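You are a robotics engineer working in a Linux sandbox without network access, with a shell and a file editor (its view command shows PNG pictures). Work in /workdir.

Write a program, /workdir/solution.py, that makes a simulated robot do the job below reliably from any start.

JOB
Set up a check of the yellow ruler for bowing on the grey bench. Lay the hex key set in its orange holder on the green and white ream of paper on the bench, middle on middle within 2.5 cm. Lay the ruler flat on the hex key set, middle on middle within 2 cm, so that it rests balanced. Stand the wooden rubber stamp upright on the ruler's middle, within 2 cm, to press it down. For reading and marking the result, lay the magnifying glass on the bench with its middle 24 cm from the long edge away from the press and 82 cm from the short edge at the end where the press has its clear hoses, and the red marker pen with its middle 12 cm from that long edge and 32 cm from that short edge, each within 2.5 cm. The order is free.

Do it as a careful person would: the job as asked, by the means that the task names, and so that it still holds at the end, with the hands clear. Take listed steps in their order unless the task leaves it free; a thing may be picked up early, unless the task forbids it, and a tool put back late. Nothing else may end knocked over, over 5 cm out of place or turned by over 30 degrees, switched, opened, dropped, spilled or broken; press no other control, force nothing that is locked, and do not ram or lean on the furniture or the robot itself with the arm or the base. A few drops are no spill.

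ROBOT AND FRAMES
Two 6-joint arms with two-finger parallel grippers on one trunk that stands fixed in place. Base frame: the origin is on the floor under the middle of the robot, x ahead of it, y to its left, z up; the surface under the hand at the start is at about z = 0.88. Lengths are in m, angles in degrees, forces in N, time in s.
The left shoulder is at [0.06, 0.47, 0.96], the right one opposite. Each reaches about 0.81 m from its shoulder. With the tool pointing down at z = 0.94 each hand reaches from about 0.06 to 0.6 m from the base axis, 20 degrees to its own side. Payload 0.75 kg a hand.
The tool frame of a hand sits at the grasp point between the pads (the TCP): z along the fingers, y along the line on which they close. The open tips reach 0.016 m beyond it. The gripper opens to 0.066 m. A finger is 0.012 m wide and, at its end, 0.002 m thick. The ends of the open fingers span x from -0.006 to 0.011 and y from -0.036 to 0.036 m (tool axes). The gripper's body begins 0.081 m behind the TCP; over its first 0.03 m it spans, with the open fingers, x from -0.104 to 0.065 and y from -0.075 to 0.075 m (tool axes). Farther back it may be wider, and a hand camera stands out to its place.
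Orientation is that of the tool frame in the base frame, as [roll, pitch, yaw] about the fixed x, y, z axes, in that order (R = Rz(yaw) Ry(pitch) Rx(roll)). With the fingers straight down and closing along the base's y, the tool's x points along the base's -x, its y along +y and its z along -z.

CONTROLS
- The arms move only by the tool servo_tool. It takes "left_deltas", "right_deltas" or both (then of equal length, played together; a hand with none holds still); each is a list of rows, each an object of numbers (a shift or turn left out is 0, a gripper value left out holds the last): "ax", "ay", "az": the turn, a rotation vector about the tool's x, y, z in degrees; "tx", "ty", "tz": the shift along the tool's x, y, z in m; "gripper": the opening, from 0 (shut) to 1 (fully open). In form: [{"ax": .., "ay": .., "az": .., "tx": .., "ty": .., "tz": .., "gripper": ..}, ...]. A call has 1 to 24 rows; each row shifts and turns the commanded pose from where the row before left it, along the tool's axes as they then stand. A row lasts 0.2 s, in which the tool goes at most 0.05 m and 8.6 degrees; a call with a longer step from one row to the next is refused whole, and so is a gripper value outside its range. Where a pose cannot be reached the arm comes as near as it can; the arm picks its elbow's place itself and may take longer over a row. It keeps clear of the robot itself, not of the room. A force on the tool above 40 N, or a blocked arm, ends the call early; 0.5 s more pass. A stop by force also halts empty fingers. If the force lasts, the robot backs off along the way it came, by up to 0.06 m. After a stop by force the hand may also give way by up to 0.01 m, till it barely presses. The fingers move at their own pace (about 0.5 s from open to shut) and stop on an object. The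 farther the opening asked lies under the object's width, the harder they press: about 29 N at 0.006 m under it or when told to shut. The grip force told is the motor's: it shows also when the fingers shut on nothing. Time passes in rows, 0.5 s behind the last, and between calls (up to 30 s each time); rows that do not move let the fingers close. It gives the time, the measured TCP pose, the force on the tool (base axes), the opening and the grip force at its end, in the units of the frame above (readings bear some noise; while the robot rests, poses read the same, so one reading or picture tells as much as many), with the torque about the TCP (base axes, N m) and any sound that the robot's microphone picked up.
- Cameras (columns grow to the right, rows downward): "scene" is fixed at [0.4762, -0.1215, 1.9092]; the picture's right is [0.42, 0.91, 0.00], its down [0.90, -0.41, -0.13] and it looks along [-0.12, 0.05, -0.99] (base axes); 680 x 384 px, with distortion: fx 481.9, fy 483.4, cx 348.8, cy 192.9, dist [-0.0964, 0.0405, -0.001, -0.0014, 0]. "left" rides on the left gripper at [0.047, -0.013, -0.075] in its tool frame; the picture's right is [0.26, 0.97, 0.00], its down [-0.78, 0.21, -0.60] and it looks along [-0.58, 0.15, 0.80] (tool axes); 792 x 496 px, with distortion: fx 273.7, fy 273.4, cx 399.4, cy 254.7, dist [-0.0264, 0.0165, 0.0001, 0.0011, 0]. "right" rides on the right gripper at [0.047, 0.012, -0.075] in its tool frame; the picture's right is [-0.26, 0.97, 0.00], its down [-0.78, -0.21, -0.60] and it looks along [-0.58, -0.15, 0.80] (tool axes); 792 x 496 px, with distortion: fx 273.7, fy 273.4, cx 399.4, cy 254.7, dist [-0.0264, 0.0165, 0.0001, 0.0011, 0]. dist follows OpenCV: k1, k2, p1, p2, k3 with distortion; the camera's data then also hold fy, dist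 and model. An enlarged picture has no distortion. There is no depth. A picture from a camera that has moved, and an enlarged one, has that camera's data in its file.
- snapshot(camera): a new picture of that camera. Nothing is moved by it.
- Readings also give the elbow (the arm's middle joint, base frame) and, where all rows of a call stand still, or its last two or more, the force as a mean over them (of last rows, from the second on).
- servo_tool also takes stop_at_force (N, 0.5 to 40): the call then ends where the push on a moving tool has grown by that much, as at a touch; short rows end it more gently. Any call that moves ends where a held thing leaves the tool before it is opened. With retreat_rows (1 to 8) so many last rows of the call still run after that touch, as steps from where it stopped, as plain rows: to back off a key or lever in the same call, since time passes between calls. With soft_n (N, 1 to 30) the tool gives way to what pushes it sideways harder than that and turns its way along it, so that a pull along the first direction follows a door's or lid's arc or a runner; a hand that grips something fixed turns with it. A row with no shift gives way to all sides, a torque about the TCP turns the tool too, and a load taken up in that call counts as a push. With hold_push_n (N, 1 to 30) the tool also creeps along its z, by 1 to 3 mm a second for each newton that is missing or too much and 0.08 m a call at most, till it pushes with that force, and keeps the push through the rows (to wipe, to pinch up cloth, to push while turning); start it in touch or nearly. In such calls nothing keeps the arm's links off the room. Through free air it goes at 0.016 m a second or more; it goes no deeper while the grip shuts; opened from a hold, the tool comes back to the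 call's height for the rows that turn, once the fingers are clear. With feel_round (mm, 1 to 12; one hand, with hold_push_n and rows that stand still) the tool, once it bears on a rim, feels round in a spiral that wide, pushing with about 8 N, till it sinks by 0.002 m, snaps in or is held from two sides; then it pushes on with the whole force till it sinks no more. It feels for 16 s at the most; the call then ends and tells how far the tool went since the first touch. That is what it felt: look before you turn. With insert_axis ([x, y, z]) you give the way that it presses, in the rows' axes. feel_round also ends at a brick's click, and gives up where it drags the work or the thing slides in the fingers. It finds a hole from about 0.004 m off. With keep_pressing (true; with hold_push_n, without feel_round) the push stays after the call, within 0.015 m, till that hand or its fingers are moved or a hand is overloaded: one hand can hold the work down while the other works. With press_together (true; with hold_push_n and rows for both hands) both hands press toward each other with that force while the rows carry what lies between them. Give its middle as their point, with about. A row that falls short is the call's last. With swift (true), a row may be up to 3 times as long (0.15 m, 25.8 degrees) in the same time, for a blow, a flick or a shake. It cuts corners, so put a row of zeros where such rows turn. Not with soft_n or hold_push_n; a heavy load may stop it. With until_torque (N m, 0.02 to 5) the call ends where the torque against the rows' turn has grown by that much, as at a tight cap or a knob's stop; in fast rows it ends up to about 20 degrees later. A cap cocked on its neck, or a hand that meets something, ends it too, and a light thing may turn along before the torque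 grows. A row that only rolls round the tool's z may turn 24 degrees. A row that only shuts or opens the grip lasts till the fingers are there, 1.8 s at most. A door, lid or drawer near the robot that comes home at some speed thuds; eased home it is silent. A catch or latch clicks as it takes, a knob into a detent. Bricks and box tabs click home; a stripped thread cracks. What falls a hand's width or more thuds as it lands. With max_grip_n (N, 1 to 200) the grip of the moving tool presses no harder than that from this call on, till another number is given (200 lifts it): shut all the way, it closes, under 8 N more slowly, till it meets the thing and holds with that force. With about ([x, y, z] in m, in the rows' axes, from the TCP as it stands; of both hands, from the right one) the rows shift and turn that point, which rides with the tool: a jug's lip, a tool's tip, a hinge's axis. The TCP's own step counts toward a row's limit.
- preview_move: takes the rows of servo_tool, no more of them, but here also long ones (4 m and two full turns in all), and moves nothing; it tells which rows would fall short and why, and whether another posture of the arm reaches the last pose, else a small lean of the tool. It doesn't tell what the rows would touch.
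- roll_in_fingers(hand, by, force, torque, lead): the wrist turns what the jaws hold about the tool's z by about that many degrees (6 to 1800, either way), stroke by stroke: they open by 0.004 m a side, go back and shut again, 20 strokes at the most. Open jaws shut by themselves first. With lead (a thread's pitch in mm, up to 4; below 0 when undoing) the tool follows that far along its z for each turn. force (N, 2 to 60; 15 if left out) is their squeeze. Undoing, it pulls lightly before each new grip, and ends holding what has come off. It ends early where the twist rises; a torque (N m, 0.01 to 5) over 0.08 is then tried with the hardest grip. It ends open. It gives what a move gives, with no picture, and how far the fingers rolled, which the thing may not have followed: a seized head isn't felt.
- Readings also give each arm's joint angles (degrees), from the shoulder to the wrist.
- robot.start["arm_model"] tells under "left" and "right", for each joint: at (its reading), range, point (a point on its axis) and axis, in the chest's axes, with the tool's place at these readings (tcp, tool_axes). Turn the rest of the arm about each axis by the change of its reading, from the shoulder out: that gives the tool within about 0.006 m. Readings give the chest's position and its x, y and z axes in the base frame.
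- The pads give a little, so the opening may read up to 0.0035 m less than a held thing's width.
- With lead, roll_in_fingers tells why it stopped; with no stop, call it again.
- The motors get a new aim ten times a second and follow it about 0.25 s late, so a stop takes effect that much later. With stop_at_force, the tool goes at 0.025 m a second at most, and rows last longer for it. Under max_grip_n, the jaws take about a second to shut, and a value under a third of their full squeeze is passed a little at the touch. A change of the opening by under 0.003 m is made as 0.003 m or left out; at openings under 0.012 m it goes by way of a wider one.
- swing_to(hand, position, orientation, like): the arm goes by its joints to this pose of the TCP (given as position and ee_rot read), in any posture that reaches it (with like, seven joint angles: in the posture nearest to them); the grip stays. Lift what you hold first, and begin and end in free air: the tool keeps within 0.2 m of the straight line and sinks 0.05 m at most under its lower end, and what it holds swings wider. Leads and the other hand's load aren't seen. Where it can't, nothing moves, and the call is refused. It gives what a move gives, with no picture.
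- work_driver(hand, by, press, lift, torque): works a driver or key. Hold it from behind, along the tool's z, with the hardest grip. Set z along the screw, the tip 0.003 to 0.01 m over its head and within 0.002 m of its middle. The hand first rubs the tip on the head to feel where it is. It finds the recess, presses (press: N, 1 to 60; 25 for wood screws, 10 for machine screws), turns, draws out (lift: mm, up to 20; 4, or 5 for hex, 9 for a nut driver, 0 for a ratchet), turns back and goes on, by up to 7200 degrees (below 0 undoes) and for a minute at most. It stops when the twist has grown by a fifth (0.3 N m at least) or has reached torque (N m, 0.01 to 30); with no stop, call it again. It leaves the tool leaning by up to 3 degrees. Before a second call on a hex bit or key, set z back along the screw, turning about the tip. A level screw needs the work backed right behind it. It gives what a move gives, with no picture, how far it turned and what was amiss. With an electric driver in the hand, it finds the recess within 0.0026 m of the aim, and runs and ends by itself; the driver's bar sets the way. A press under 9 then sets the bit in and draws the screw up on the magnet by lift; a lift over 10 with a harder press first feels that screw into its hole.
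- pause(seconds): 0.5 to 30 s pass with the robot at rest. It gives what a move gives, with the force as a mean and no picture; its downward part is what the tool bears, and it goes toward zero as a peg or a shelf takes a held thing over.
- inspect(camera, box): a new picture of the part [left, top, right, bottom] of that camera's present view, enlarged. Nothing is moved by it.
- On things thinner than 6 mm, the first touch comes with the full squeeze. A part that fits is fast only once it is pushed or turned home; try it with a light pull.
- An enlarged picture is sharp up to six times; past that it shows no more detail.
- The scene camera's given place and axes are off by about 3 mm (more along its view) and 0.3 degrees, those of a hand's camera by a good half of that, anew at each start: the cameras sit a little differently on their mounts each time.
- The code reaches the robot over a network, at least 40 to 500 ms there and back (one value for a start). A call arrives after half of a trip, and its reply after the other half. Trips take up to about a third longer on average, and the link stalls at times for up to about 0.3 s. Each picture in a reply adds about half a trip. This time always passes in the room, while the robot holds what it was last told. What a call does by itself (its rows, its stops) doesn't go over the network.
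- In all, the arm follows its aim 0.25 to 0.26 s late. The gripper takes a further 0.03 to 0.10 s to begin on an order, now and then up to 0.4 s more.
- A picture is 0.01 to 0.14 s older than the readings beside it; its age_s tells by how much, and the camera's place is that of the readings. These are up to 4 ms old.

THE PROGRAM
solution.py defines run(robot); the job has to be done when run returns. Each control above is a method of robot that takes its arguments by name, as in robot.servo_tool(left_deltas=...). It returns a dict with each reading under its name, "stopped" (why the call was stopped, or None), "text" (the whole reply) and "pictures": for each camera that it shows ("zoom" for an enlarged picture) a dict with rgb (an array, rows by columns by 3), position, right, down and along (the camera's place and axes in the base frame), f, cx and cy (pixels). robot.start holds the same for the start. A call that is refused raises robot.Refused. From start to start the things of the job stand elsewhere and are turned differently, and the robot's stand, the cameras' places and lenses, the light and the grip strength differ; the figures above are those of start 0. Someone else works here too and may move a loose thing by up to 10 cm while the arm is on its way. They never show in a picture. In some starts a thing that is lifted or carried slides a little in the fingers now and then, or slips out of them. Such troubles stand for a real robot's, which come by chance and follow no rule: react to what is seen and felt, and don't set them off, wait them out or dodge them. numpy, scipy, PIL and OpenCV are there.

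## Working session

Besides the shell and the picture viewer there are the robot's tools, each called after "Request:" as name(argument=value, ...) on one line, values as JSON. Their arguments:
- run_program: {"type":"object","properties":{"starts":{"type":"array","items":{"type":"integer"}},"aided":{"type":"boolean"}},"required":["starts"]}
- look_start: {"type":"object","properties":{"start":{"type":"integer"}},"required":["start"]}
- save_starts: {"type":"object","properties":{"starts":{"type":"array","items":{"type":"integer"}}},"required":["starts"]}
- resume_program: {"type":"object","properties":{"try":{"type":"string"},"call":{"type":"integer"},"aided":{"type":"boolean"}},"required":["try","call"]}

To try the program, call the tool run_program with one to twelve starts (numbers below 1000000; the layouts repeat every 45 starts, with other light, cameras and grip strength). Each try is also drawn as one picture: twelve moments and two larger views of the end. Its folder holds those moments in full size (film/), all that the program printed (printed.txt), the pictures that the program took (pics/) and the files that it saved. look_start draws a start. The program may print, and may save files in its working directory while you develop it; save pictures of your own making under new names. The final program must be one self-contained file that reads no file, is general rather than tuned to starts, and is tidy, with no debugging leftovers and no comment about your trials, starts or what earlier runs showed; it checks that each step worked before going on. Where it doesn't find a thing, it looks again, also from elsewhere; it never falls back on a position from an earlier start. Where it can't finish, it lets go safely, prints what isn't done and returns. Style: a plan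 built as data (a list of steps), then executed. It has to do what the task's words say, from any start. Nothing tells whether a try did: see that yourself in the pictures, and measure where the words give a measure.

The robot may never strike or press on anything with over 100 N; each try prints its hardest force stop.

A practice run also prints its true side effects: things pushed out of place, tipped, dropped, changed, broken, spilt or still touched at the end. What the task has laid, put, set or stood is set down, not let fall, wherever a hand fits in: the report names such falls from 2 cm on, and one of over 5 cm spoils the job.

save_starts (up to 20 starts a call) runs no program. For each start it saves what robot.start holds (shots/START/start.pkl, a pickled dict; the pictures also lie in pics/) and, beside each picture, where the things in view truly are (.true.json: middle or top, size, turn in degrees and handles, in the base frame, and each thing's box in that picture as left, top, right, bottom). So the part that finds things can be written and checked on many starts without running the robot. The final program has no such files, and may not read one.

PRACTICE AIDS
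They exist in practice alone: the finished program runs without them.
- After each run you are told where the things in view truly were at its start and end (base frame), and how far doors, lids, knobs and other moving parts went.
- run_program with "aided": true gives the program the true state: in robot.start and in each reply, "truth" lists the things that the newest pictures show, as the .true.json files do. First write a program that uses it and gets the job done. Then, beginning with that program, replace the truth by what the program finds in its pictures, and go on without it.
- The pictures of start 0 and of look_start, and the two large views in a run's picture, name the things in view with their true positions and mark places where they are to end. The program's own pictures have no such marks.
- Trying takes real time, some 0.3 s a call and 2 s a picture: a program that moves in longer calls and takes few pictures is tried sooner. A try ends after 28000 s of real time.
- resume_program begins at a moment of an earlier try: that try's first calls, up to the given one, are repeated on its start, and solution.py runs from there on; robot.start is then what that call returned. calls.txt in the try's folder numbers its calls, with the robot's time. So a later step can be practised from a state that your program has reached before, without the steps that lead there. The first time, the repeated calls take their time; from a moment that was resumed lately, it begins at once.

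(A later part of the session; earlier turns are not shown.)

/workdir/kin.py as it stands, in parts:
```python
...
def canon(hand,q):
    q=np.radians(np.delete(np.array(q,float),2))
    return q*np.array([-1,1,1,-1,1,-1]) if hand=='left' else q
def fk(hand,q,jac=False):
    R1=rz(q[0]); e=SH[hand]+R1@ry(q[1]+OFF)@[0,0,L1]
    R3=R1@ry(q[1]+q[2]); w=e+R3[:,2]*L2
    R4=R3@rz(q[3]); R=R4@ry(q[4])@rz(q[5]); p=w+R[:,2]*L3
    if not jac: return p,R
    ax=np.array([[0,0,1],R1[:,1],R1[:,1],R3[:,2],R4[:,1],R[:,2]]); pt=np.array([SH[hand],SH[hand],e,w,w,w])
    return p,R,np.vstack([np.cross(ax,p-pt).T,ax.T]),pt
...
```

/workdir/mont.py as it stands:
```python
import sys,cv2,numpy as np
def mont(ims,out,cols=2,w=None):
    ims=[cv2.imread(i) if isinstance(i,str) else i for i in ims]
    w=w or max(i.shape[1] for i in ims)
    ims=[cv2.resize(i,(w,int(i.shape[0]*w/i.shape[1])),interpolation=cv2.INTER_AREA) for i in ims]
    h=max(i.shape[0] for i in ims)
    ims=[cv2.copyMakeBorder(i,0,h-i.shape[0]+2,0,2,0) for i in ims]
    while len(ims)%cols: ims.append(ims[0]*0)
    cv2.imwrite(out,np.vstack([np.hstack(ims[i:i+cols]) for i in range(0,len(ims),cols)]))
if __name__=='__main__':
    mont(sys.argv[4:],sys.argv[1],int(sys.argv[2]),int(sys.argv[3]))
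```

Request:
look_start(start=29)

```text
t: 0.0
left_position: [0.2644, 0.1186, 1.0831]
left_ee_rot: [179.4, -0.4, 180.0]
left_force: [0.0, 0.6, -0.6]
left_torque: [-0.03, -0.01, -0.01]
left_width: 0.066
left_grasp_force: 0.1
left_joint angles: [59.8, 10.2, 0.0, 72.5, 0.1, 98.0, 59.7]
left_elbow: [0.116, 0.3741, 1.245]
right_position: [0.2575, -0.1336, 1.1301]
right_ee_rot: [-179.5, -0.2, 180.0]
right_force: [0.4, 0.7, 0.9]
right_torque: [-0.06, 0.02, 0.0]
right_width: 0.066
right_grasp_force: 0.0
right_joint angles: [59.6, 8.5, 0.0, 65.7, 0.0, 106.4, 59.5]
right_elbow: [0.112, -0.3813, 1.2479]
chest position: [-0.0001, -0.0, 0.96]
chest axes: [[1.0, 0.0, 0.0], [0.0, 1.0, 0.0], [0.0, 0.0, 1.0]]
pictures: runs/010_start29/pics/000_scene.png, runs/010_start29/pics/000_right.png, runs/010_start29/pics/000_left.png
```

```bash
cd /workdir; python3 -c "
import cv2,numpy as np
a=[cv2.resize(cv2.imread(f'runs/{d}/pics/000_scene.png')[100:,230:],None,fx=2,fy=2,interpolation=cv2.INTER_CUBIC) for d in ('009_start23','010_start29')]
cv2.imwrite('pics/a.png',np.hstack(a))"
```

```text
(no output)
```

View /workdir/pics/a.png

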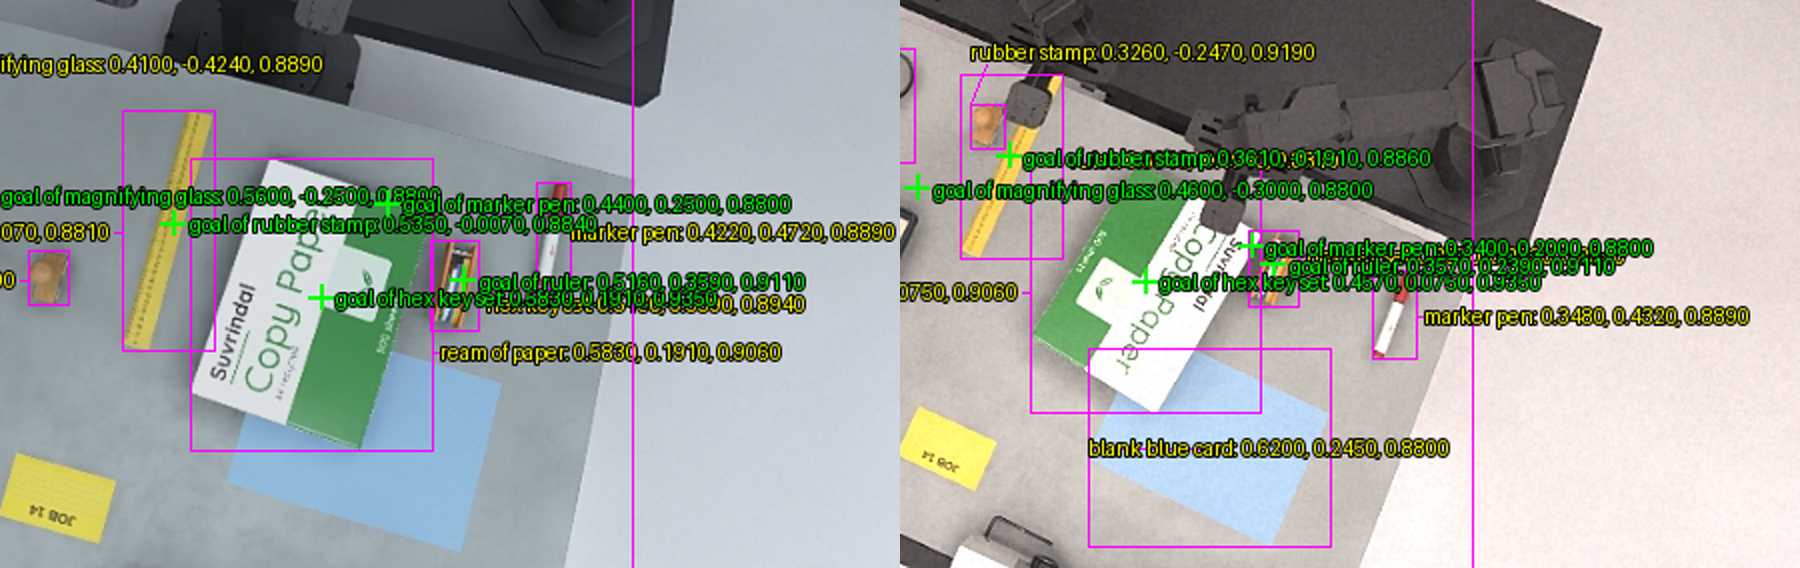

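```bash
cd /workdir
cat > meas.py <<'E'
import json,cv2,numpy as np,glob,pickle
def ortho(c,im,ctr,z,w,h,S,step=.01):
    xx,yy=np.meshgrid(np.arange(-w,w,1/S),np.arange(h,-h,-1/S))
    X=np.stack([xx+ctr[0],yy+ctr[1],xx*0+z],-1)
    d=X-c['position']; zz=d@c['along']
    o=cv2.remap(im,(c['cx']+c['f']*(d@c['right'])/zz).astype('f4'),(c['cy']+c['f']*(d@c['down'])/zz).astype('f4'),cv2.INTER_CUBIC)
    g=o.copy()
    for k in range(-int(w/step),int(w/step)+1):
        x=int(round((k*step+w)*S)); cv2.line(g,(x,0),(x,o.shape[0]),(0,0,255) if k%5==0 else (200,200,0),1)
    for k in range(-int(h/step),int(h/step)+1):
        y=int(round((h-k*step)*S)); cv2.line(g,(0,y),(o.shape[1],y),(0,0,255) if k%5==0 else (200,200,0),1)
    return cv2.addWeighted(o,.6,g,.4,0)
def ld(f): return json.load(open(f+'.json')),cv2.imread(f+'.png')
P='runs/005_start0/pics/'
b=np.array([0,0])
ims=[ortho(*ld(P+'017_zoom'),(0.459,0.183),.908,.07,.035,6000),ortho(*ld(P+'018_zoom'),(0.512,-.202),.90,.07,.035,6000),
ortho(*ld(P+'019_zoom'),(0.383,-.42),.889,.105,.0525,4000),ortho(*ld(P+'020_zoom'),(0.46,.276),.889,.084,.042,5000)]
L=pickle.load(open('runs/008_start0/log.pkl','rb'))
z=[r['pictures']['zoom'] for t,r in L if t=='zoom']
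ims.append(ortho(z[1],z[1]['rgb'][:,:,::-1].copy(),(0.52,.04),.9325,.168,.12,2500))
ims.append(ortho(z[2],z[2]['rgb'][:,:,::-1].copy(),(0.42,.40),.88,.21,.15,2000))
from mont import mont
import cv2
cv2.imwrite('pics/a.png',np.vstack([np.hstack([i[:(420 if k<2 else 600),:840] for i in ims[2*k:2*k+2]]) for k in range(3)]))
print([ (q['rgb'].shape,q['f']) for q in z])
E
python3 meas.py
```

```text
[((385, 680, 3), 755.2), ((385, 680, 3), 769.4), ((385, 680, 3), 770.8), ((385, 680, 3), 942.5), ((385, 680, 3), 934.8), ((385, 680, 3), 751.5)]
```

View /workdir/pics/a.png

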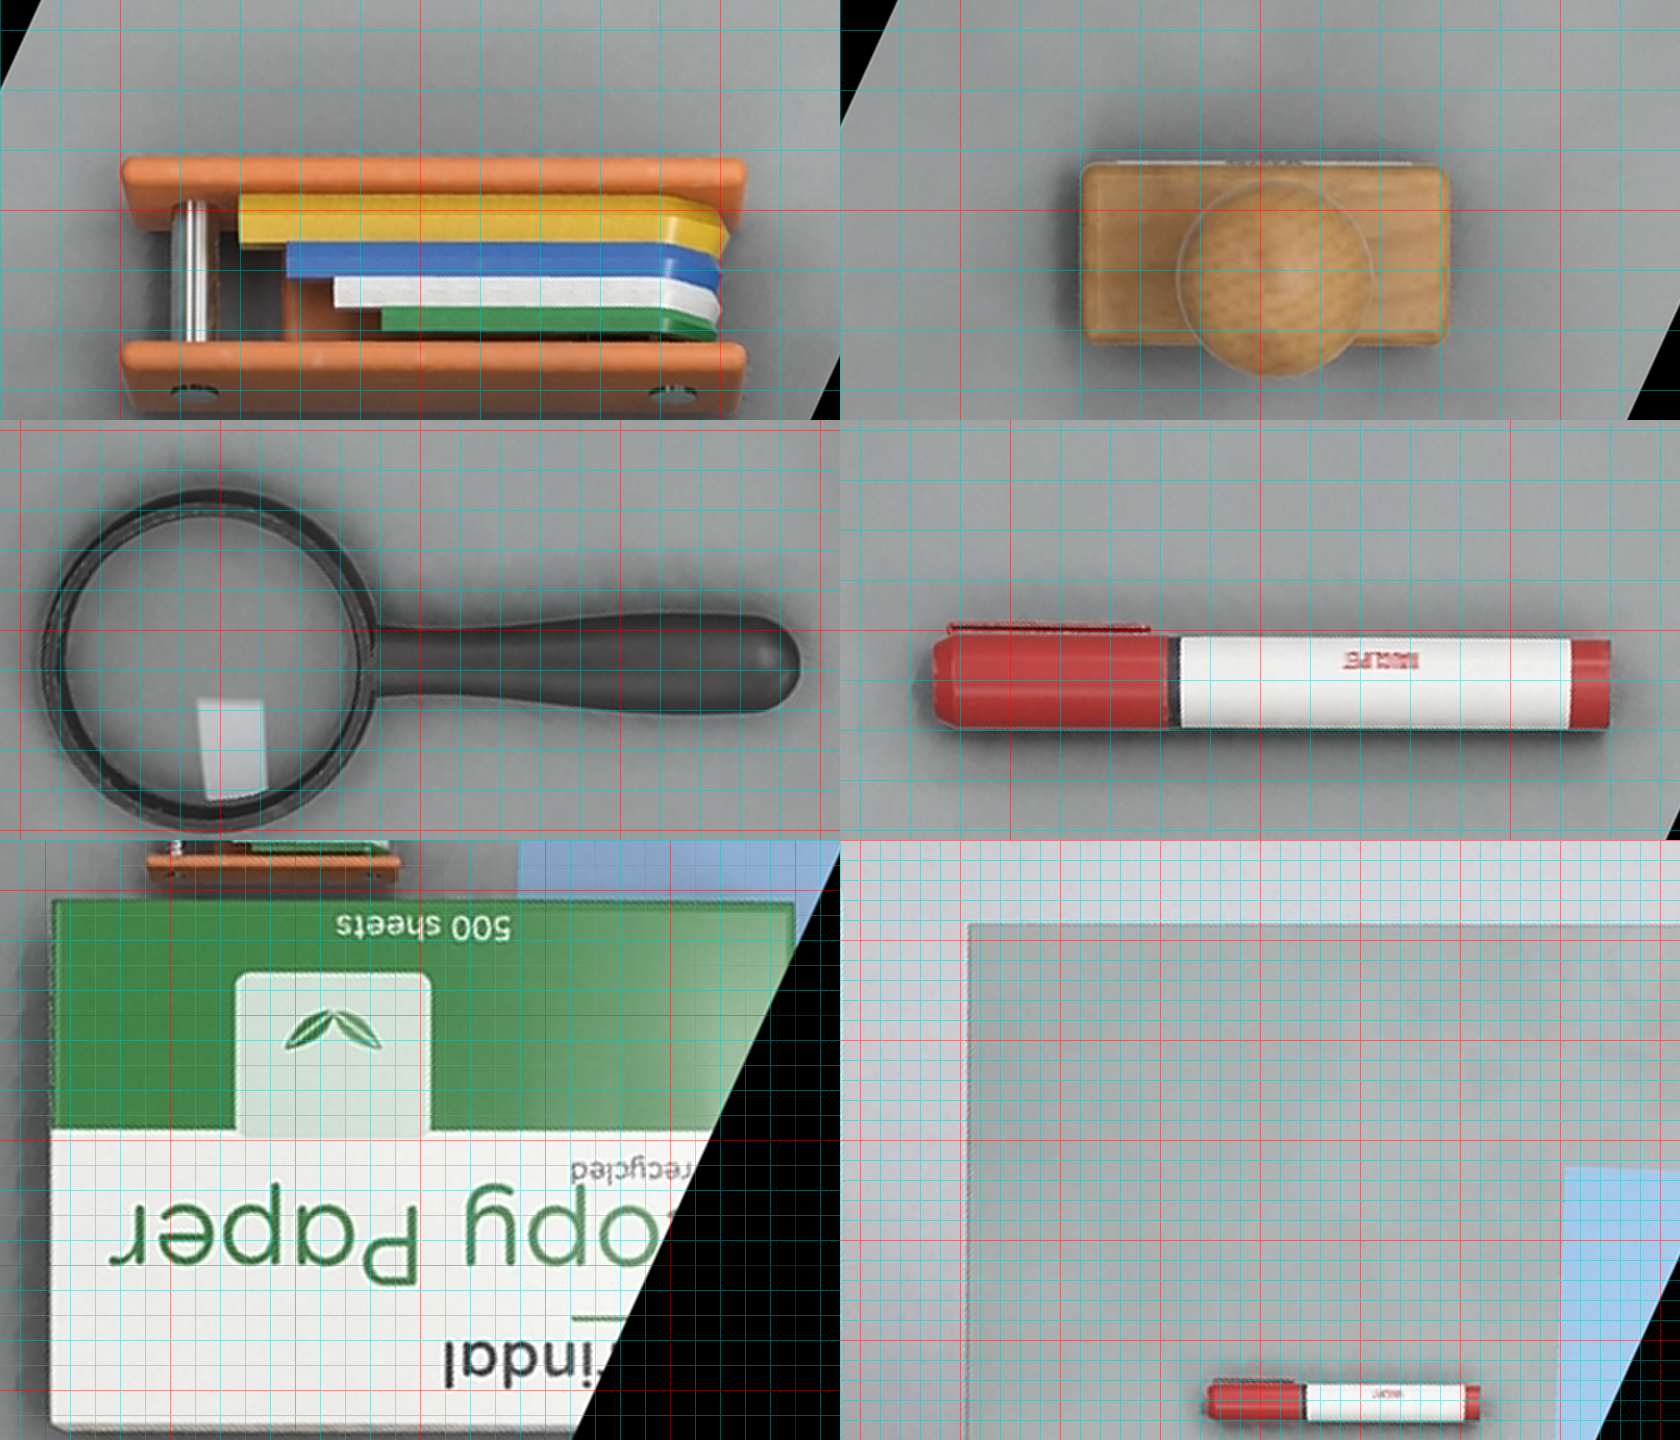

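```bash
cd /workdir
cat > col.py <<'E'
import pickle,json,numpy as np,cv2
def proj(p,X):
    d=np.array(X)-p['position']; z=d@p['along']; x=d@p['right']/z; y=d@p['down']/z
    k=p['dist']; r2=x*x+y*y; g=1+k[0]*r2+k[1]*r2*r2
    return p['cx']+p['f']*x*g, p['cy']+p['fy']*y*g
from collections import defaultdict
S=defaultdict(list)
for s in range(35):
    d=pickle.load(open(f'shots/{s}/start.pkl','rb')); p=d['pictures']['scene']
    T={t['name']:t for t in json.load(open(f'shots/{s}/pics/000_scene.true.json'))['things']}
    b=np.array(T['layout bench']['top'])
    def patch(X,r=0.012,n=9):
        g=np.stack(np.meshgrid(np.linspace(-r,r,n),np.linspace(-r,r,n),[0]),-1).reshape(-1,3)+X
        u,v=proj(p,g)
        if u.min()<0 or v.min()<0 or u.max()>678 or v.max()>382: return None
        return p['rgb'][v.round().astype(int),u.round().astype(int)].astype(float)
    B=np.median(np.vstack([x for x in (patch(b+[dx,dy,0]) for dx in(-.28,-.2,-.1) for dy in (.75,.72,-.2,-.1,0)) if x is not None]),0)
    def add(n,X,r=0.012,top=None):
        c=patch(np.array(X),r)
        if c is None: return
        c=np.log((c+6)/(B+6)); f=np.c_[c[:,0]-c[:,1],c[:,1]-c[:,2],c.mean(1)]
        if top is not None: f=f[np.argsort(-(f@top))[:12]]
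        f=np.median(f,0)
        S[n].append(f)
    S['bench abs'].append([np.log(B[0]/B[1]),np.log(B[1]/B[2]),B.mean()/255])
    g=lambda n:np.array(T[n]['centre']) if n in T else np.zeros(3)+9
    add('ruler',g('ruler')+[.1,0,0]); add('hex',g('hex key set'),.025,[1,.5,0]); add('stamp',g('rubber stamp')+[0,0,.02],.01,[1,1,0])
    add('red',g('marker pen')+[-.045,0,0],.015,[1,0,0]); add('barrel',g('marker pen')+[.02,0,0],.015,[0,0,1]); add('magn',g('magnifying glass')+[.06,0,0],.015,[0,0,-1])
    add('blue',b+[.08,.6,0]); add('index',b+[.22,.2,0]); add('floor',b+[-.1,.86,0]);add('cream',b+[.045,-.165,0])
    t=T['ream of paper']; a=np.radians(t['yaw']-180); Rm=np.array([[np.cos(a),-np.sin(a),0],[np.sin(a),np.cos(a),0],[0,0,1]])
    add('green',g('ream of paper')+Rm@[.1,.06,.026]); add('white',g('ream of paper')+Rm@[-.08,-.08,.026]); add('pale',g('ream of paper')+Rm@[-.04,.03,.026],.005)
np.set_printoptions(precision=2,suppress=True,linewidth=150)
for n,v in S.items(): print(f'{n:10s}',*np.percentile(v,[0,12,50,88,100],axis=0).T)
im=cv2.imread('runs/005_start0/pics/035_right.png')[::-1,::-1]; im2=cv2.imread('runs/005_start0/pics/028_right.png')[::-1,::-1]
cv2.imwrite('pics/a.png',np.hstack([cv2.resize(im[255:395,290:410],None,fx=4,fy=4,interpolation=2),cv2.resize(im2[100:240,400:520],None,fx=4,fy=4,interpolation=2)]))
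E
python3 col.py
```

```text
bench abs  [-0.1  -0.05 -0.01  0.02  0.05] [-0.05 -0.03  0.    0.04  0.1 ] [0.54 0.57 0.63 0.7  0.74]
ruler      [0.03 0.11 0.15 0.16 0.17] [0.38 0.65 0.72 0.76 0.78] [-0.14 -0.07 -0.    0.05  0.22]
hex        [0.18 0.27 0.38 0.47 0.53] [0.33 0.44 0.66 0.83 1.  ] [-0.74 -0.55 -0.32 -0.11  0.02]
stamp      [0.22 0.27 0.28 0.3  0.31] [0.31 0.39 0.41 0.43 0.44] [-0.44 -0.34 -0.27 -0.15 -0.09]
red        [0.82 0.87 0.91 0.97 1.  ] [0.01 0.02 0.03 0.04 0.07] [-0.8  -0.7  -0.55 -0.46 -0.41]
barrel     [-0.05 -0.01  0.02  0.04  0.05] [-0.09 -0.03  0.    0.01  0.04] [0.29 0.34 0.43 0.48 0.53]
magn       [-0.01  0.01  0.03  0.05  0.08] [-0.02 -0.01  0.01  0.03  0.05] [-2.42 -1.19 -1.02 -0.94 -0.85]
blue       [-0.21 -0.18 -0.17 -0.16 -0.16] [-0.18 -0.17 -0.15 -0.12 -0.08] [0.17 0.19 0.24 0.29 0.33]
floor      [-0.03  0.01  0.02  0.03  0.04] [-0.03 -0.02 -0.02 -0.01 -0.01] [0.22 0.27 0.34 0.4  0.46]
green      [-0.64 -0.62 -0.53 -0.3  -0.17] [0.17 0.26 0.49 0.55 0.59] [-0.56 -0.49 -0.32 -0.05  0.18]
white      [-0.05 -0.02  0.01  0.04  0.05] [-0.1  -0.04 -0.    0.01  0.05] [0.29 0.34 0.43 0.49 0.55]
pale       [-0.07 -0.05 -0.04 -0.01  0.01] [-0.1  -0.01  0.04  0.05  0.06] [0.28 0.31 0.37 0.44 0.54]
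index      [-0.05 -0.02  0.07  0.11  0.12] [0.56 0.6  0.76 0.84 0.88] [0.07 0.09 0.14 0.17 0.18]
cream      [-0.05 -0.01  0.03  0.05  0.06] [-0.04  0.02  0.08  0.09  0.1 ] [0.28 0.32 0.36 0.39 0.41]
```

View /workdir/pics/a.png

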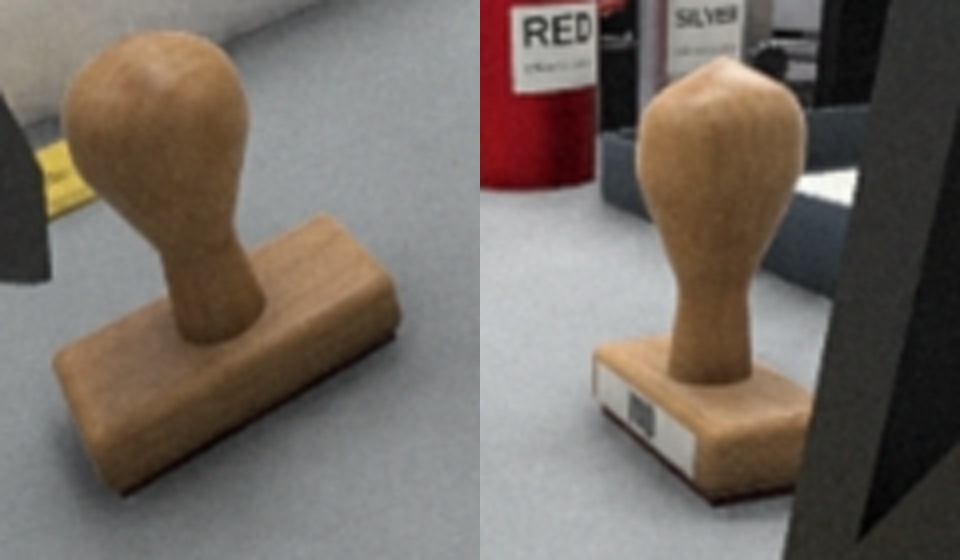

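```bash
cd /workdir; mkdir -p src; cat > src/a_geometry.py <<'E'
"""Sets up a check of the ruler for bowing: hex key set on the ream, ruler on the hex key set,
stamp on the ruler, and the magnifying glass and the marker at their places on the bench.

The scene camera finds the things and the bench's edges.  Each hand camera is then matched to
that scene, which tells how far the arm truly is from its readings.  All places are in the base
frame as the scene camera sees it; lengths are in metres, angles in radians.
"""
import copy

import cv2
import numpy as np
from scipy.spatial import ConvexHull
from scipy.spatial.transform import Rotation

# ------------------------------------------------------------------------------------ geometry

DEG = np.pi / 180
UP = np.array([0.0, 0.0, 1.0])
BENCH_Z = 0.88


class Trouble(Exception):
    """A step did not work out."""


def turn_about(axis, angle):
    """Rotation matrices about the x (0), y (1) or z (2) axis, for one angle or many."""
    angle = np.asarray(angle, float)
    i, j = (axis + 1) % 3, (axis + 2) % 3
    matrix = np.zeros(angle.shape + (3, 3))
    matrix[..., axis, axis] = 1
    matrix[..., i, i] = matrix[..., j, j] = np.cos(angle)
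    matrix[..., j, i] = np.sin(angle)
    matrix[..., i, j] = -np.sin(angle)
    return matrix


def pose_of(position, rotation=np.eye(3)):
    """Poses are 4 x 4 matrices; leading axes broadcast."""
    position, rotation = np.asarray(position, float), np.asarray(rotation, float)
    pose = np.zeros(np.broadcast_shapes(position.shape[:-1], rotation.shape[:-2]) + (4, 4))
    pose[..., :3, :3], pose[..., :3, 3], pose[..., 3, 3] = rotation, position, 1
    return pose


def inverse(pose):
    back = np.swapaxes(pose[..., :3, :3], -1, -2)
    return pose_of(-(back @ pose[..., :3, 3:])[..., 0], back)


def apply(pose, points):
    return points @ np.swapaxes(pose[..., :3, :3], -1, -2) + pose[..., None, :3, 3]


def shifted(pose, shift):
    return pose_of(pose[..., :3, 3] + shift, pose[..., :3, :3])


def twisted(pose, twist):
    """The pose shifted by twist[:3] and turned about its own origin by twist[3:], in base axes."""
    return pose_of(pose[:3, 3] + twist[:3], Rotation.from_rotvec(twist[3:]).as_matrix() @ pose[:3, :3])


def twist_between(start, end):
    return np.r_[end[:3, 3] - start[:3, 3], Rotation.from_matrix(end[:3, :3] @ start[:3, :3].T).as_rotvec()]


def heading(pose):
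    return np.arctan2(pose[..., 1, 0], pose[..., 0, 0])


def wrapped(angle, period=2 * np.pi):
    return (angle + period / 2) % period - period / 2


def apart(a, b):
    """Horizontal distance between two poses."""
    return np.linalg.norm(a[..., :2, 3] - b[..., :2, 3], axis=-1)


def cross_matrix(v):
    return np.cross(np.eye(3), v)


def grid(*axes):
    return np.stack(np.meshgrid(*axes, indexing="ij"), -1).reshape(-1, len(axes))

E
cat > src/b_things.py <<'E'

# -------------------------------------------------------------------------------------- things

class Solid:
    """A convex part: its faces for distances and hiding, its edges for outlines."""

    def __init__(self, corners, tint=None):
        hull = ConvexHull(corners)
        self.tint, self.corners = tint, corners[hull.vertices]
        self.faces = np.unique(hull.equations.round(6), axis=0)
        edges = []
        for face, neighbours in enumerate(hull.neighbors):
            for k, other in enumerate(neighbours):
                normals = hull.equations[[face, other], :3]
                if other > face and normals[0] @ normals[1] < 0.9999:
                    edges.append([*corners[np.delete(hull.simplices[face], k)], *normals])
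        self.edges = np.array(edges)

    def distance(self, points):
        return (points @ self.faces[:, :3].T + self.faces[:, 3]).max(-1)

    def crossed(self, eye, points, reach):
        """Whether the rays from the eye through the points enter the part within reach (1: the point)."""
        start = self.faces[:, :3] @ eye + self.faces[:, 3]
        slope = (points - eye) @ self.faces[:, :3].T
        at = -start / np.where(np.abs(slope) < 1e-12, 1e-12, slope)
        enter = np.where(slope < 0, at, 0).max(1)
        leave = np.where(slope >= 0, at, np.inf).min(1)
        return (enter < leave) & (enter < reach) & (leave > 0)

    def outline(self, eye):
        """Start, end and outward direction of the edges that bound the part as seen from the eye."""
        facing = np.einsum("ijk,ik->ij", self.edges[:, 2:], eye - self.edges[:, 0]) > 0
        edges = self.edges[facing[:, 0] != facing[:, 1]]
        return edges[:, 0], edges[:, 1], edges[:, 2] + edges[:, 3]


class Patch:
    """A level patch of colour, given by its border, anticlockwise from above."""

    def __init__(self, border, height, tint):
        self.tint, self.corners = tint, np.c_[border, np.full(len(border), height)]

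    def outline(self, eye):
        count = len(self.corners) - 1 if eye[2] > self.corners[0, 2] else 0
        start, end = self.corners[:count], self.corners[1:count + 1]
        return start, end, np.cross(end - start, UP)


def block(x, y, z, tint=None):
    return Solid(grid(x, y, z), tint)


def turned(axis, profile, tint, centre=(0, 0, 0), sides=16, squash=1.0):
    """A body of revolution about the x or z axis, from (place along the axis, radius) pairs."""
    angle = np.arange(sides) * 2 * np.pi / sides
    rings = [np.c_[np.full(sides, at), radius * np.cos(angle), squash * radius * np.sin(angle)]
             for at, radius in profile]
    return Solid(np.roll(np.vstack(rings), axis, 1) + centre, tint)


class Shape:
    """A kind of thing, with its long side along x and its middle at the origin."""

    def __init__(self, size, solids, patches=()):
        self.size, self.solids = np.array(size), solids
        self.seen = [part for part in (*solids, *patches) if part.tint]
        self.corners = np.vstack([part.corners for part in (*solids, *patches)])

    def lying_at(self, x, y, yaw, support=BENCH_Z):
        x, y = np.broadcast_arrays(x, y)
        return pose_of(np.stack([x, y, np.full(x.shape, support + self.size[2] / 2)], -1), turn_about(2, yaw))


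REAM, HEX, RULER = "ream of paper", "hex key set", "ruler"
STAMP, GLASS, MARKER = "rubber stamp", "magnifying glass", "marker pen"
SHAPES = {
    REAM: Shape((0.300, 0.212, 0.0525), [block((-0.15, 0.15), (-0.106, 0.106), (-0.02625, 0.02625))], [
        Patch([(0.003, 0.0135), (0.1485, 0.0135), (0.1485, 0.105), (-0.1485, 0.105), (-0.1485, 0.0135),
               (-0.0755, 0.0135), (-0.0755, 0.076), (0.003, 0.076), (0.003, 0.0135)], 0.02625, "green"),
        Patch([(-0.148, 0.01), (-0.148, -0.1045), (0.148, -0.1045), (0.148, 0.01)], 0.02625, "white")]),
    HEX: Shape((0.105, 0.036, 0.028), [
        block((-0.052, 0.052), (0.0125, 0.018), (-0.0135, 0.0135), "orange"),
        block((-0.052, 0.052), (-0.018, -0.0125), (-0.0135, 0.0135), "orange"),
        block((-0.051, 0.051), (-0.0165, 0.0165), (-0.013, 0.013))]),
    RULER: Shape((0.312, 0.034, 0.003), [block((-0.156, 0.156), (-0.017, 0.017), (-0.0015, 0.0015), "yellow")]),
    STAMP: Shape((0.062, 0.032, 0.078), [
        block((-0.0305, 0.0305), (-0.015, 0.015), (-0.036, -0.021), "wood"),
        turned(2, [(-0.021, 0.008), (-0.003, 0.0065)], "wood"),
        turned(2, [(-0.003, 0.0065), (0.012, 0.0125), (0.019, 0.0147), (0.025, 0.015), (0.031, 0.0125),
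                   (0.035, 0.0075), (0.039, 0.001)], "wood")]),
    GLASS: Shape((0.190, 0.083, 0.018), [
        turned(2, [(-0.005, 0.0415), (0.005, 0.0415)], "dark", (-0.0535, 0, 0), 24),
        turned(0, [(-0.013, 0.0085), (0.015, 0.0085)], "dark", squash=0.72),
        turned(0, [(0.015, 0.0085), (0.06, 0.0125), (0.084, 0.012), (0.092, 0.008), (0.095, 0.002)], "dark",
               squash=0.72)]),
    MARKER: Shape((0.135, 0.020, 0.018), [
        turned(0, [(-0.0675, 0.007), (-0.063, 0.0092), (-0.021, 0.0092)], "red"),
        turned(0, [(-0.018, 0.009), (0.0595, 0.009)], "white"),
        turned(0, [(0.0595, 0.0087), (0.0675, 0.0087)], "red")]),
}


class Thing:
    def __init__(self, shape, pose):
        self.shape, self.pose = shape, pose

    def distance(self, points):
        local = (points - self.pose[:3, 3]) @ self.pose[:3, :3]
        return np.min([solid.distance(local) for solid in self.shape.solids], 0)

    def hides(self, eye, points, reach=1.0, but=None):
        back = inverse(self.pose)
        eye, points = apply(back, eye[None])[0], apply(back, points)
        hidden = np.zeros(len(points), bool)
        for solid in self.shape.solids:
            if solid is not but:
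                hidden |= solid.crossed(eye, points, reach)
        return hidden

    def top(self):
        return apply(self.pose, self.shape.corners)[:, 2].max()


FULL_OPENING = 0.066
TIP = 0.016
FINGER_PROFILE = [  # behind the tip, inner face, outer face, least x, greatest x
    (0.000, 0.000, 0.002, -0.004, 0.008), (0.055, 0.006, 0.025, -0.020, 0.026),
    (0.070, 0.008, 0.028, -0.024, 0.032), (0.097, 0.008, 0.028, -0.020, 0.022)]


def fingers_shape(opening, margin):
    """Both fingers in the tool frame, grown by the margin."""
    corners = np.vstack([
        grid((low - margin, high + margin), (inner - margin, outer + margin), [TIP - back + margin * (back == 0)])
        for back, inner, outer, low, high in FINGER_PROFILE]) + (0, opening / 2, 0)
    return Shape((0, 0, 0), [Solid(corners), Solid(corners * (1, -1, 1))])

E
cat > src/c_vision.py <<'E'

# -------------------------------------------------------------------------------------- vision

def ramp(value, low, high):
    return np.clip((value - low) / (high - low), 0, 1)


# How well a colour fits a tint, from log(red / green), log(green / blue) and log(brightness),
# all taken against the bench's grey.
TINTS = {
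    "yellow": lambda a, b, l: ramp(b, 0.2, 0.5) * ramp(a, -0.2, -0.08) * ramp(a / np.maximum(b, 0.1), 0.55, 0.35),
    "orange": lambda a, b, l: ramp(a, 0.12, 0.36) * ramp(b, 0.05, 0.2) * ramp(a / np.maximum(b, 0.1), 0.45, 0.7),
    "wood": lambda a, b, l: (ramp(a + b, 0.18, 0.48) * ramp(b, 0.06, 0.16) * ramp(a / np.maximum(b, 0.1), 0.25, 0.45)
                             * ramp(a / np.maximum(b, 0.1), 1.5, 1.05)),
    "red": lambda a, b, l: ramp(a, 0.2, 0.6) * ramp(b / np.maximum(a, 0.1), 0.55, 0.3),
    "green": lambda a, b, l: ramp(b - a, 0.14, 0.34) * ramp(a, -0.02, -0.1),
    "blue": lambda a, b, l: ramp(-a - b, 0.1, 0.24) * ramp(l, -0.3, -0.1),
    "white": lambda a, b, l: ramp(l, 0.1, 0.3) * ramp(np.abs(a) + np.abs(b), 0.28, 0.16),
    "dark": lambda a, b, l: ramp(l, -0.45, -0.85) * ramp(np.abs(a) + np.abs(b), 0.45, 0.25),
}
# The mix of red, green and blue that falls most sharply at a tint's border.
CONTRASTS = {"yellow": (0.5, 0.5, -1), "orange": (1, -0.4, -0.6), "wood": (1, 0, -1), "red": (1, -0.5, -0.5),
             "green": (-0.7, 0.6, -0.5), "blue": (-0.6, 0.1, 1), "white": (0.3, 0.4, 0.3), "dark": (-0.3, -0.4, -0.3)}


class View:
    """A picture with its camera.  blockers are things that may hide others in it."""

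    def __init__(self, picture, blockers=()):
        self.image = picture["rgb"].astype(np.float32)
        self.focal = np.array([picture["f"], picture.get("fy", picture["f"])])
        self.centre = np.array([picture["cx"], picture["cy"]])
        self.lens = np.asarray(picture.get("dist", np.zeros(5)), float)
        axes = np.c_[picture["right"], picture["down"], picture["along"]]
        self.pose = pose_of(picture["position"], Rotation.from_matrix(axes).as_matrix())
        self.size = np.array(self.image.shape[1::-1])
        self.blockers, self.grey = list(blockers), np.full(3, 160.0)

    @property
    def eye(self):
        return self.pose[:3, 3]

    def project(self, points):
        """Pixels of the points, and whether they lie in the picture."""
        local = (points - self.eye) @ self.pose[:3, :3]
        x, y = (local[..., k] / np.maximum(local[..., 2], 1e-4) for k in (0, 1))
        k1, k2, p1, p2 = self.lens[:4]
        r2 = x * x + y * y
        gain = 1 + k1 * r2 + k2 * r2 * r2
        pixels = self.centre + self.focal * np.stack([x * gain + 2 * p1 * x * y + p2 * (r2 + 2 * x * x),
                                                      y * gain + 2 * p2 * x * y + p1 * (r2 + 2 * y * y)], -1)
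        inside = (local[..., 2] > 0.01) & (r2 < 3) & ((pixels > 1) & (pixels < self.size - 2)).all(-1)
        return pixels, inside

    def colours(self, pixels):
        """Colours at a 2-d array of pixels."""
        pixels = np.clip(pixels, -9, 9999).astype(np.float32)
        return cv2.remap(self.image, pixels[..., 0], pixels[..., 1], cv2.INTER_LINEAR, borderMode=cv2.BORDER_REPLICATE)

    def shows(self, points, things=()):
        """Pixels of the points, and whether nothing known keeps them from being seen."""
        pixels, seen = self.project(points)
        for thing in (*self.blockers, *things):
            seen[seen] = ~thing.hides(self.eye, points[seen], 0.999)
        return pixels, seen

    def balance(self, bench_points):
        """Takes the bench's grey from the most common colour at those points."""
        pixels, seen = self.shows(bench_points)
        if seen.sum() >= 20:
            colours = self.colours(pixels[seen][None])[0]
            logs = np.log(colours + 6)
            colours = colours[(np.ptp(logs, axis=1) < 0.25) & (colours.mean(1) > 60)]
            if len(colours) >= 10:
                level = np.log(colours.mean(1))
                votes = (np.abs(level[:, None] - level[::3]) < 0.1).sum(0)
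                self.grey = np.median(colours[np.abs(level - level[::3][votes.argmax()]) < 0.1], 0)
        return self

    def tones(self, colours):
        logs = np.log((colours + 6) / (self.grey + 6))
        return logs[..., 0] - logs[..., 1], logs[..., 1] - logs[..., 2], logs.mean(-1)

    def fit_of(self, tint, colours):
        return TINTS[tint](*self.tones(colours))


def outline_points(view, thing, part, others, spacing):
    """Visible points on the part's outline, their pixels, and the outward direction in the picture."""
    rotation = thing.pose[:3, :3]
    start, end, outward = part.outline((view.eye - thing.pose[:3, 3]) @ rotation)
    counts = np.maximum(1, np.linalg.norm(end - start, axis=1) // spacing).astype(int)
    edge = np.repeat(np.arange(len(counts)), counts)
    share = (np.arange(len(edge)) - (np.cumsum(counts) - counts)[edge] + 0.5) / counts[edge]
    points = apply(thing.pose, start[edge] + share[:, None] * (end - start)[edge])
    along, outward = (end - start)[edge] @ rotation.T, outward[edge] @ rotation.T
    normal = np.cross(along, points - view.eye)
    normal *= (np.sign((normal * outward).sum(1)) / np.linalg.norm(normal, axis=1))[:, None]
    pixels, seen = view.shows(points + 0.0008 * normal, others)
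    if isinstance(part, Solid):
        seen[seen] = ~thing.hides(view.eye, (points + 0.0008 * normal)[seen], np.inf, but=part)
    points, along = points[seen], along[seen] / np.linalg.norm(along[seen], axis=1)[:, None]
    pixels = view.project(points)[0]
    tangent = view.project(points + 1e-4 * along)[0] - pixels
    across = tangent[:, ::-1] * (1, -1) / np.maximum(np.linalg.norm(tangent, axis=1), 1e-9)[:, None]
    across *= np.sign(((view.project(points + 1e-4 * normal[seen])[0] - pixels) * across).sum(1))[:, None]
    return points, pixels, across


def border_offsets(view, tint, pixels, across, reach):
    """How many pixels farther out the tint's border truly lies (nan where there is none)."""
    steps = np.arange(-reach - 4, reach + 5)
    colours = view.colours(pixels[:, None] + steps[:, None] * across[:, None])
    fit = view.fit_of(tint, colours)
    inner = np.maximum(fit[:, 1:-7], np.maximum(fit[:, 2:-6], fit[:, 3:-5]))
    outer = np.minimum(fit[:, 5:-3], np.minimum(fit[:, 6:-2], fit[:, 7:-1]))
    value = colours / view.grey @ np.array(CONTRASTS[tint], np.float32)
    fall = value[:, :-2] - value[:, 2:]
    before, slope, after = fall[:, 2:-4], fall[:, 3:-3], fall[:, 4:-2]
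    border = (inner > 0.5) & (inner - outer > 0.45) & (slope >= before) & (slope >= after) & (slope > 0.02)
    score = border * np.sqrt(np.abs(slope)) / (1 + (1.5 * steps[4:-4] / reach) ** 2)
    rows, best = np.arange(len(pixels)), score.argmax(1)
    before, slope, after = before[rows, best], slope[rows, best], after[rows, best]
    offsets = best - reach + 0.5 * (after - before) / np.maximum(2 * slope - before - after, 1e-6)
    found = pixels + offsets[:, None] * across
    return np.where(border[rows, best] & ((found > 2) & (found < view.size - 3)).all(1), offsets, np.nan)


def match_outline(view, thing, others, reach):
    """Points on the thing's outline, their offsets in pixels, and the offsets' gradients in space."""
    spacing = np.clip(np.linalg.norm(thing.shape.size) / 60, 0.002, 0.005)
    found = [(np.zeros((0, 3)), np.zeros(0), np.zeros((0, 3)))]
    for part in thing.shape.seen:
        points, pixels, across = outline_points(view, thing, part, others, spacing)
        if len(points):
            gradient = np.stack([((view.project(points + 1e-4 * axis)[0] - pixels) * across).sum(1) / 1e-4
                                 for axis in np.eye(3)], 1)
            found.append((points, border_offsets(view, part.tint, pixels, across, reach), gradient))
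    return [np.concatenate(column) for column in zip(*found)]


def fit_twist(matches, pivot, spread, moved, reach):
    """The twist about the pivot that best explains the matches, given its prior covariance (spread)
    and the twist already made.  Returns it with its information matrix and the share of points that agree."""
    points, offsets, gradient = matches
    found = np.isfinite(offsets)
    rows = np.c_[gradient, np.cross(points - pivot, gradient)][found]
    offsets = offsets[found]
    noise = np.hypot(0.7, 0.0005 * np.linalg.norm(gradient[found], axis=1))
    twist, information = -moved, np.zeros((6, 6))
    guess = np.zeros(6)
    for width in np.geomspace(max(reach / 2, 1.5), max(reach / 8, 1.0), 5):
        weight = 0.1 / noise ** 2 / (1 + ((offsets - rows @ guess) / np.maximum(width, 1.5 * noise)) ** 2) ** 2
        information = rows.T @ (weight[:, None] * rows)
        pull = rows.T @ (weight * (offsets + rows @ moved))
        guess = twist = spread @ np.linalg.solve(np.eye(6) + information @ spread, pull) - moved
    agree = np.abs(offsets - rows @ twist) < np.maximum(reach / 6, 3 * noise)
    return twist, information, agree.sum(), len(found)


def narrowing(reach):
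    return [max(4, int(reach * 0.6 ** k)) for k in range(int(np.log(max(reach, 5) / 4) / 0.5) + 3)]


def fit_thing(view, thing, others, spread, reach):
    """Moves the thing onto its outline in the view.  Returns the counts of agreeing and of expected points."""
    moved = np.zeros(6)
    for width in narrowing(reach):
        matches = match_outline(view, thing, others, width)
        twist, _, agree, count = fit_twist(matches, thing.pose[:3, 3], spread, moved, width)
        thing.pose, moved = twisted(thing.pose, twist), moved + twist
    return agree, count


def fit_camera(view, things, spread, reach):
    """Moves the view's camera till the things lie on their outlines.  Returns the information
    matrix of its pose and the counts of agreeing and of expected points."""
    moved = np.zeros(6)
    for width in narrowing(reach):
        found = [match_outline(view, thing, [other for other in things if other is not thing], width)
                 for thing in things]
        points, offsets, gradient = [np.concatenate(column) for column in zip(*found)]
        twist, information, agree, count = fit_twist((points, offsets, -gradient), view.eye, spread, moved, width)
        change = twisted(view.pose, twist) @ inverse(view.pose)
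        view.pose, moved = change @ view.pose, moved + twist
        view.blockers = [Thing(blocker.shape, change @ blocker.pose) for blocker in view.blockers]
    return information, agree, count

E
cat > lib.py <<'E'
import glob
for _f in sorted(glob.glob('/workdir/src/[a-z]_*.py')): exec(compile(open(_f).read(),_f,'exec'))
np.set_printoptions(precision=3,suppress=True,linewidth=170)
def draw(view,things,reach=4,scale=1):
    im=cv2.resize(view.image[:,:,::-1].astype('u1'),None,fx=scale,fy=scale,interpolation=cv2.INTER_CUBIC)
    for b in view.blockers:
        for s in b.shape.solids:
            a,e,_=s.outline(apply(inverse(b.pose),view.eye[None])[0])
            for p,q in zip(apply(b.pose,a),apply(b.pose,e)):
                px,ok=view.project(p+np.linspace(0,1,30)[:,None]*(q-p))
                for u in px[ok]: cv2.circle(im,tuple(((u+.5)*scale-.5).round().astype(int)),0,(255,255,0),-1)
    for t in things:
        pts,off,_=match_outline(view,t,[o for o in things if o is not t],reach)
        for u,o in zip(view.project(pts)[0],off):
            cv2.circle(im,tuple(((u+.5)*scale-.5).round().astype(int)),1,(0,0,255) if not np.isfinite(o) else (255,0,0) if abs(o)<2 else (255,0,255),-1)
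    return im
def true_things(truth):
    out={}
    for t in truth:
        if t['name'] in SHAPES: out[t['name']]=Thing(SHAPES[t['name']],SHAPES[t['name']].lying_at(t['centre'][0],t['centre'][1],(t['yaw']-180)*DEG))
    return out
def tcp_of(r,h): return pose_of(r[h+'_position'],Rotation.from_euler('xyz',r[h+'_ee_rot'],degrees=True).as_matrix())
E
cat > cal1.py <<'E'
from lib import *
import pickle,time,kin
from mont import mont
BP=grid(np.arange(.33,.9,.02),np.arange(-.8,.4,.02),[.88])
res={};ims=[]
for s in (0,5,12):
    L=pickle.load(open(f'runs/008_start{s}/log.pkl','rb'))
    tr=[r for t,r in L if t=='scene'][0]['truth']; T=true_things(tr)
    b=[t for t in tr if t['name']=='layout bench'][0]['top']
    dx,dy=b[0]-.62,b[1]+.28
    c=np.array([[0.57,0.397],[0.56,0.1],[0.77,0.093],[0.78,0.389],[.57,.397]])+[dx,dy]
    things=list(T.values())+[Thing(Shape((.3,.2,0),[],[Patch(c,.8803,'blue')]),np.eye(4))]
    out=[]
    for t,r in L:
        if t!='view': continue
        h=r['hand']; tcp=tcp_of(r,h); best=None; t0=time.time()
        prev=[o for o in out if o['hand']==h]
        q=kin.canon(h,r[h+'_joint angles']); J=kin.fk(h,q,True)[2]
        v0=View(r['pic'])
        guesses=[np.zeros(6)]
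        if prev:
            A=np.vstack([o['J']/np.r_[[.004]*3,[.01]*3][:,None] for o in prev]+[np.eye(6)/.05]); y=np.concatenate([o['e']/np.r_[[.004]*3,[.01]*3] for o in prev]+[np.zeros(6)])
            guesses=[np.linalg.lstsq(A,y,rcond=None)[0]]
        for g in guesses:
            ch=twisted(tcp,J@g)@inverse(tcp)
            v=View(r['pic'],[Thing(fingers_shape(.066,.003),ch@tcp)]); v.pose=ch@v.pose; v.balance(BP)
            info,ag,n=fit_camera(v,things,np.diag([.02]*3+[.06]*3)**2,30 if prev else 60)
        e=twist_between(tcp,v.pose@inverse(v0.pose)@tcp)
        sd=np.sqrt(np.diag(np.linalg.inv(info+np.eye(6))))
        out.append(dict(hand=h,q=q,J=J,e=e,r={k:x for k,x in r.items() if k!='pic'},ag=ag,n=n,sd=sd))
        if s==0 and len(out)%3==1: print(h[0],ag,n,(e[:3]*1000).round(1),(e[3:]/DEG).round(1),(sd*[1e3,1e3,1e3,57,57,57]).round(2),round(time.time()-t0,2))
        if len(out) in (1,40): ims.append(draw(v,things))
    res[s]=out
pickle.dump(res,open('cal.pkl','wb')); mont(ims,'pics/a.png',3,660)
E
python3 cal1.py
```

```text
r 201 257 [ 0.2 -2.5 -0.7] [3.1 3.2 1.2] [1.08 1.75 0.52 0.3  0.22 0.26] 0.16
r 606 652 [ 0.3 -3.   2.1] [0.6 3.  1.6] [1.1  0.79 0.76 0.12 0.16 0.11] 0.13
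r 568 607 [-2.1 -2.6  1.7] [2.1 3.7 1.5] [1.01 0.84 0.58 0.12 0.18 0.08] 0.14
r 309 370 [-0.2 -4.7  4.4] [2.9 4.2 1.6] [1.29 1.13 0.67 0.22 0.29 0.13] 0.12
r 562 616 [-0.  -4.1  3. ] [1.3 3.9 1.6] [0.82 0.44 0.63 0.09 0.12 0.08] 0.13
r 185 205 [-1.  -4.   4.3] [1.6 2.8 0.9] [3.28 2.92 2.67 0.54 0.68 0.5 ] 0.11
r 509 597 [ 5.1 -6.6 -5.6] [-0.5  3.2  0.8] [0.63 0.89 0.59 0.12 0.13 0.11] 0.14
r 286 352 [ 3.7 -3.6  1. ] [0.1 4.  2.1] [0.88 0.54 0.53 0.09 0.2  0.1 ] 0.12
r 188 194 [-2.1 -6.4 -3.4] [1.9 2.2 1. ] [3.63 1.6  1.48 0.28 0.91 0.21] 0.11
r 480 506 [-2.  -1.6 -0.9] [2.  3.1 1.3] [1.17 1.25 0.61 0.17 0.19 0.14] 0.13
l 405 592 [ 2.5 11.5  1.4] [-0.6  2.9 -0.4] [0.82 1.04 0.69 0.16 0.17 0.11] 0.17
l 303 368 [-0.4 10.1 -3.9] [-1.8  2.8  1.1] [1.17 1.16 1.55 0.26 0.24 0.19] 0.12
l 170 170 [-0.2  7.6 -1.7] [-1.8  2.5 -0.5] [2.14 1.68 0.99 0.23 0.35 0.24] 0.1
l 507 567 [1.6 9.3 5.6] [-0.6  3.4  0.2] [0.89 0.97 1.05 0.15 0.16 0.12] 0.14
l 517 534 [-1.2  7.1  6.2] [-1.1  3.2  0.1] [1.05 1.23 1.05 0.19 0.16 0.15] 0.14
l 402 421 [-0.9 10.8 -0.5] [-1.1  3.2  1. ] [0.83 1.29 0.82 0.29 0.15 0.16] 0.12
l 453 462 [1.6 9.3 6.2] [-0.9  3.2 -0.2] [0.75 1.12 0.84 0.19 0.12 0.12] 0.13
l 377 399 [-1.   9.2  1.9] [-1.9  3.2  0.7] [0.66 1.05 1.32 0.23 0.18 0.13] 0.12
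l 454 501 [-3.4  8.2  0.8] [-0.6  3.1  1.2] [1.24 1.44 1.42 0.21 0.16 0.23] 0.13
l 279 317 [-1.5  6.   2. ] [-2.6  2.6  0.3] [1.06 1.39 1.29 0.36 0.19 0.17] 0.11
```

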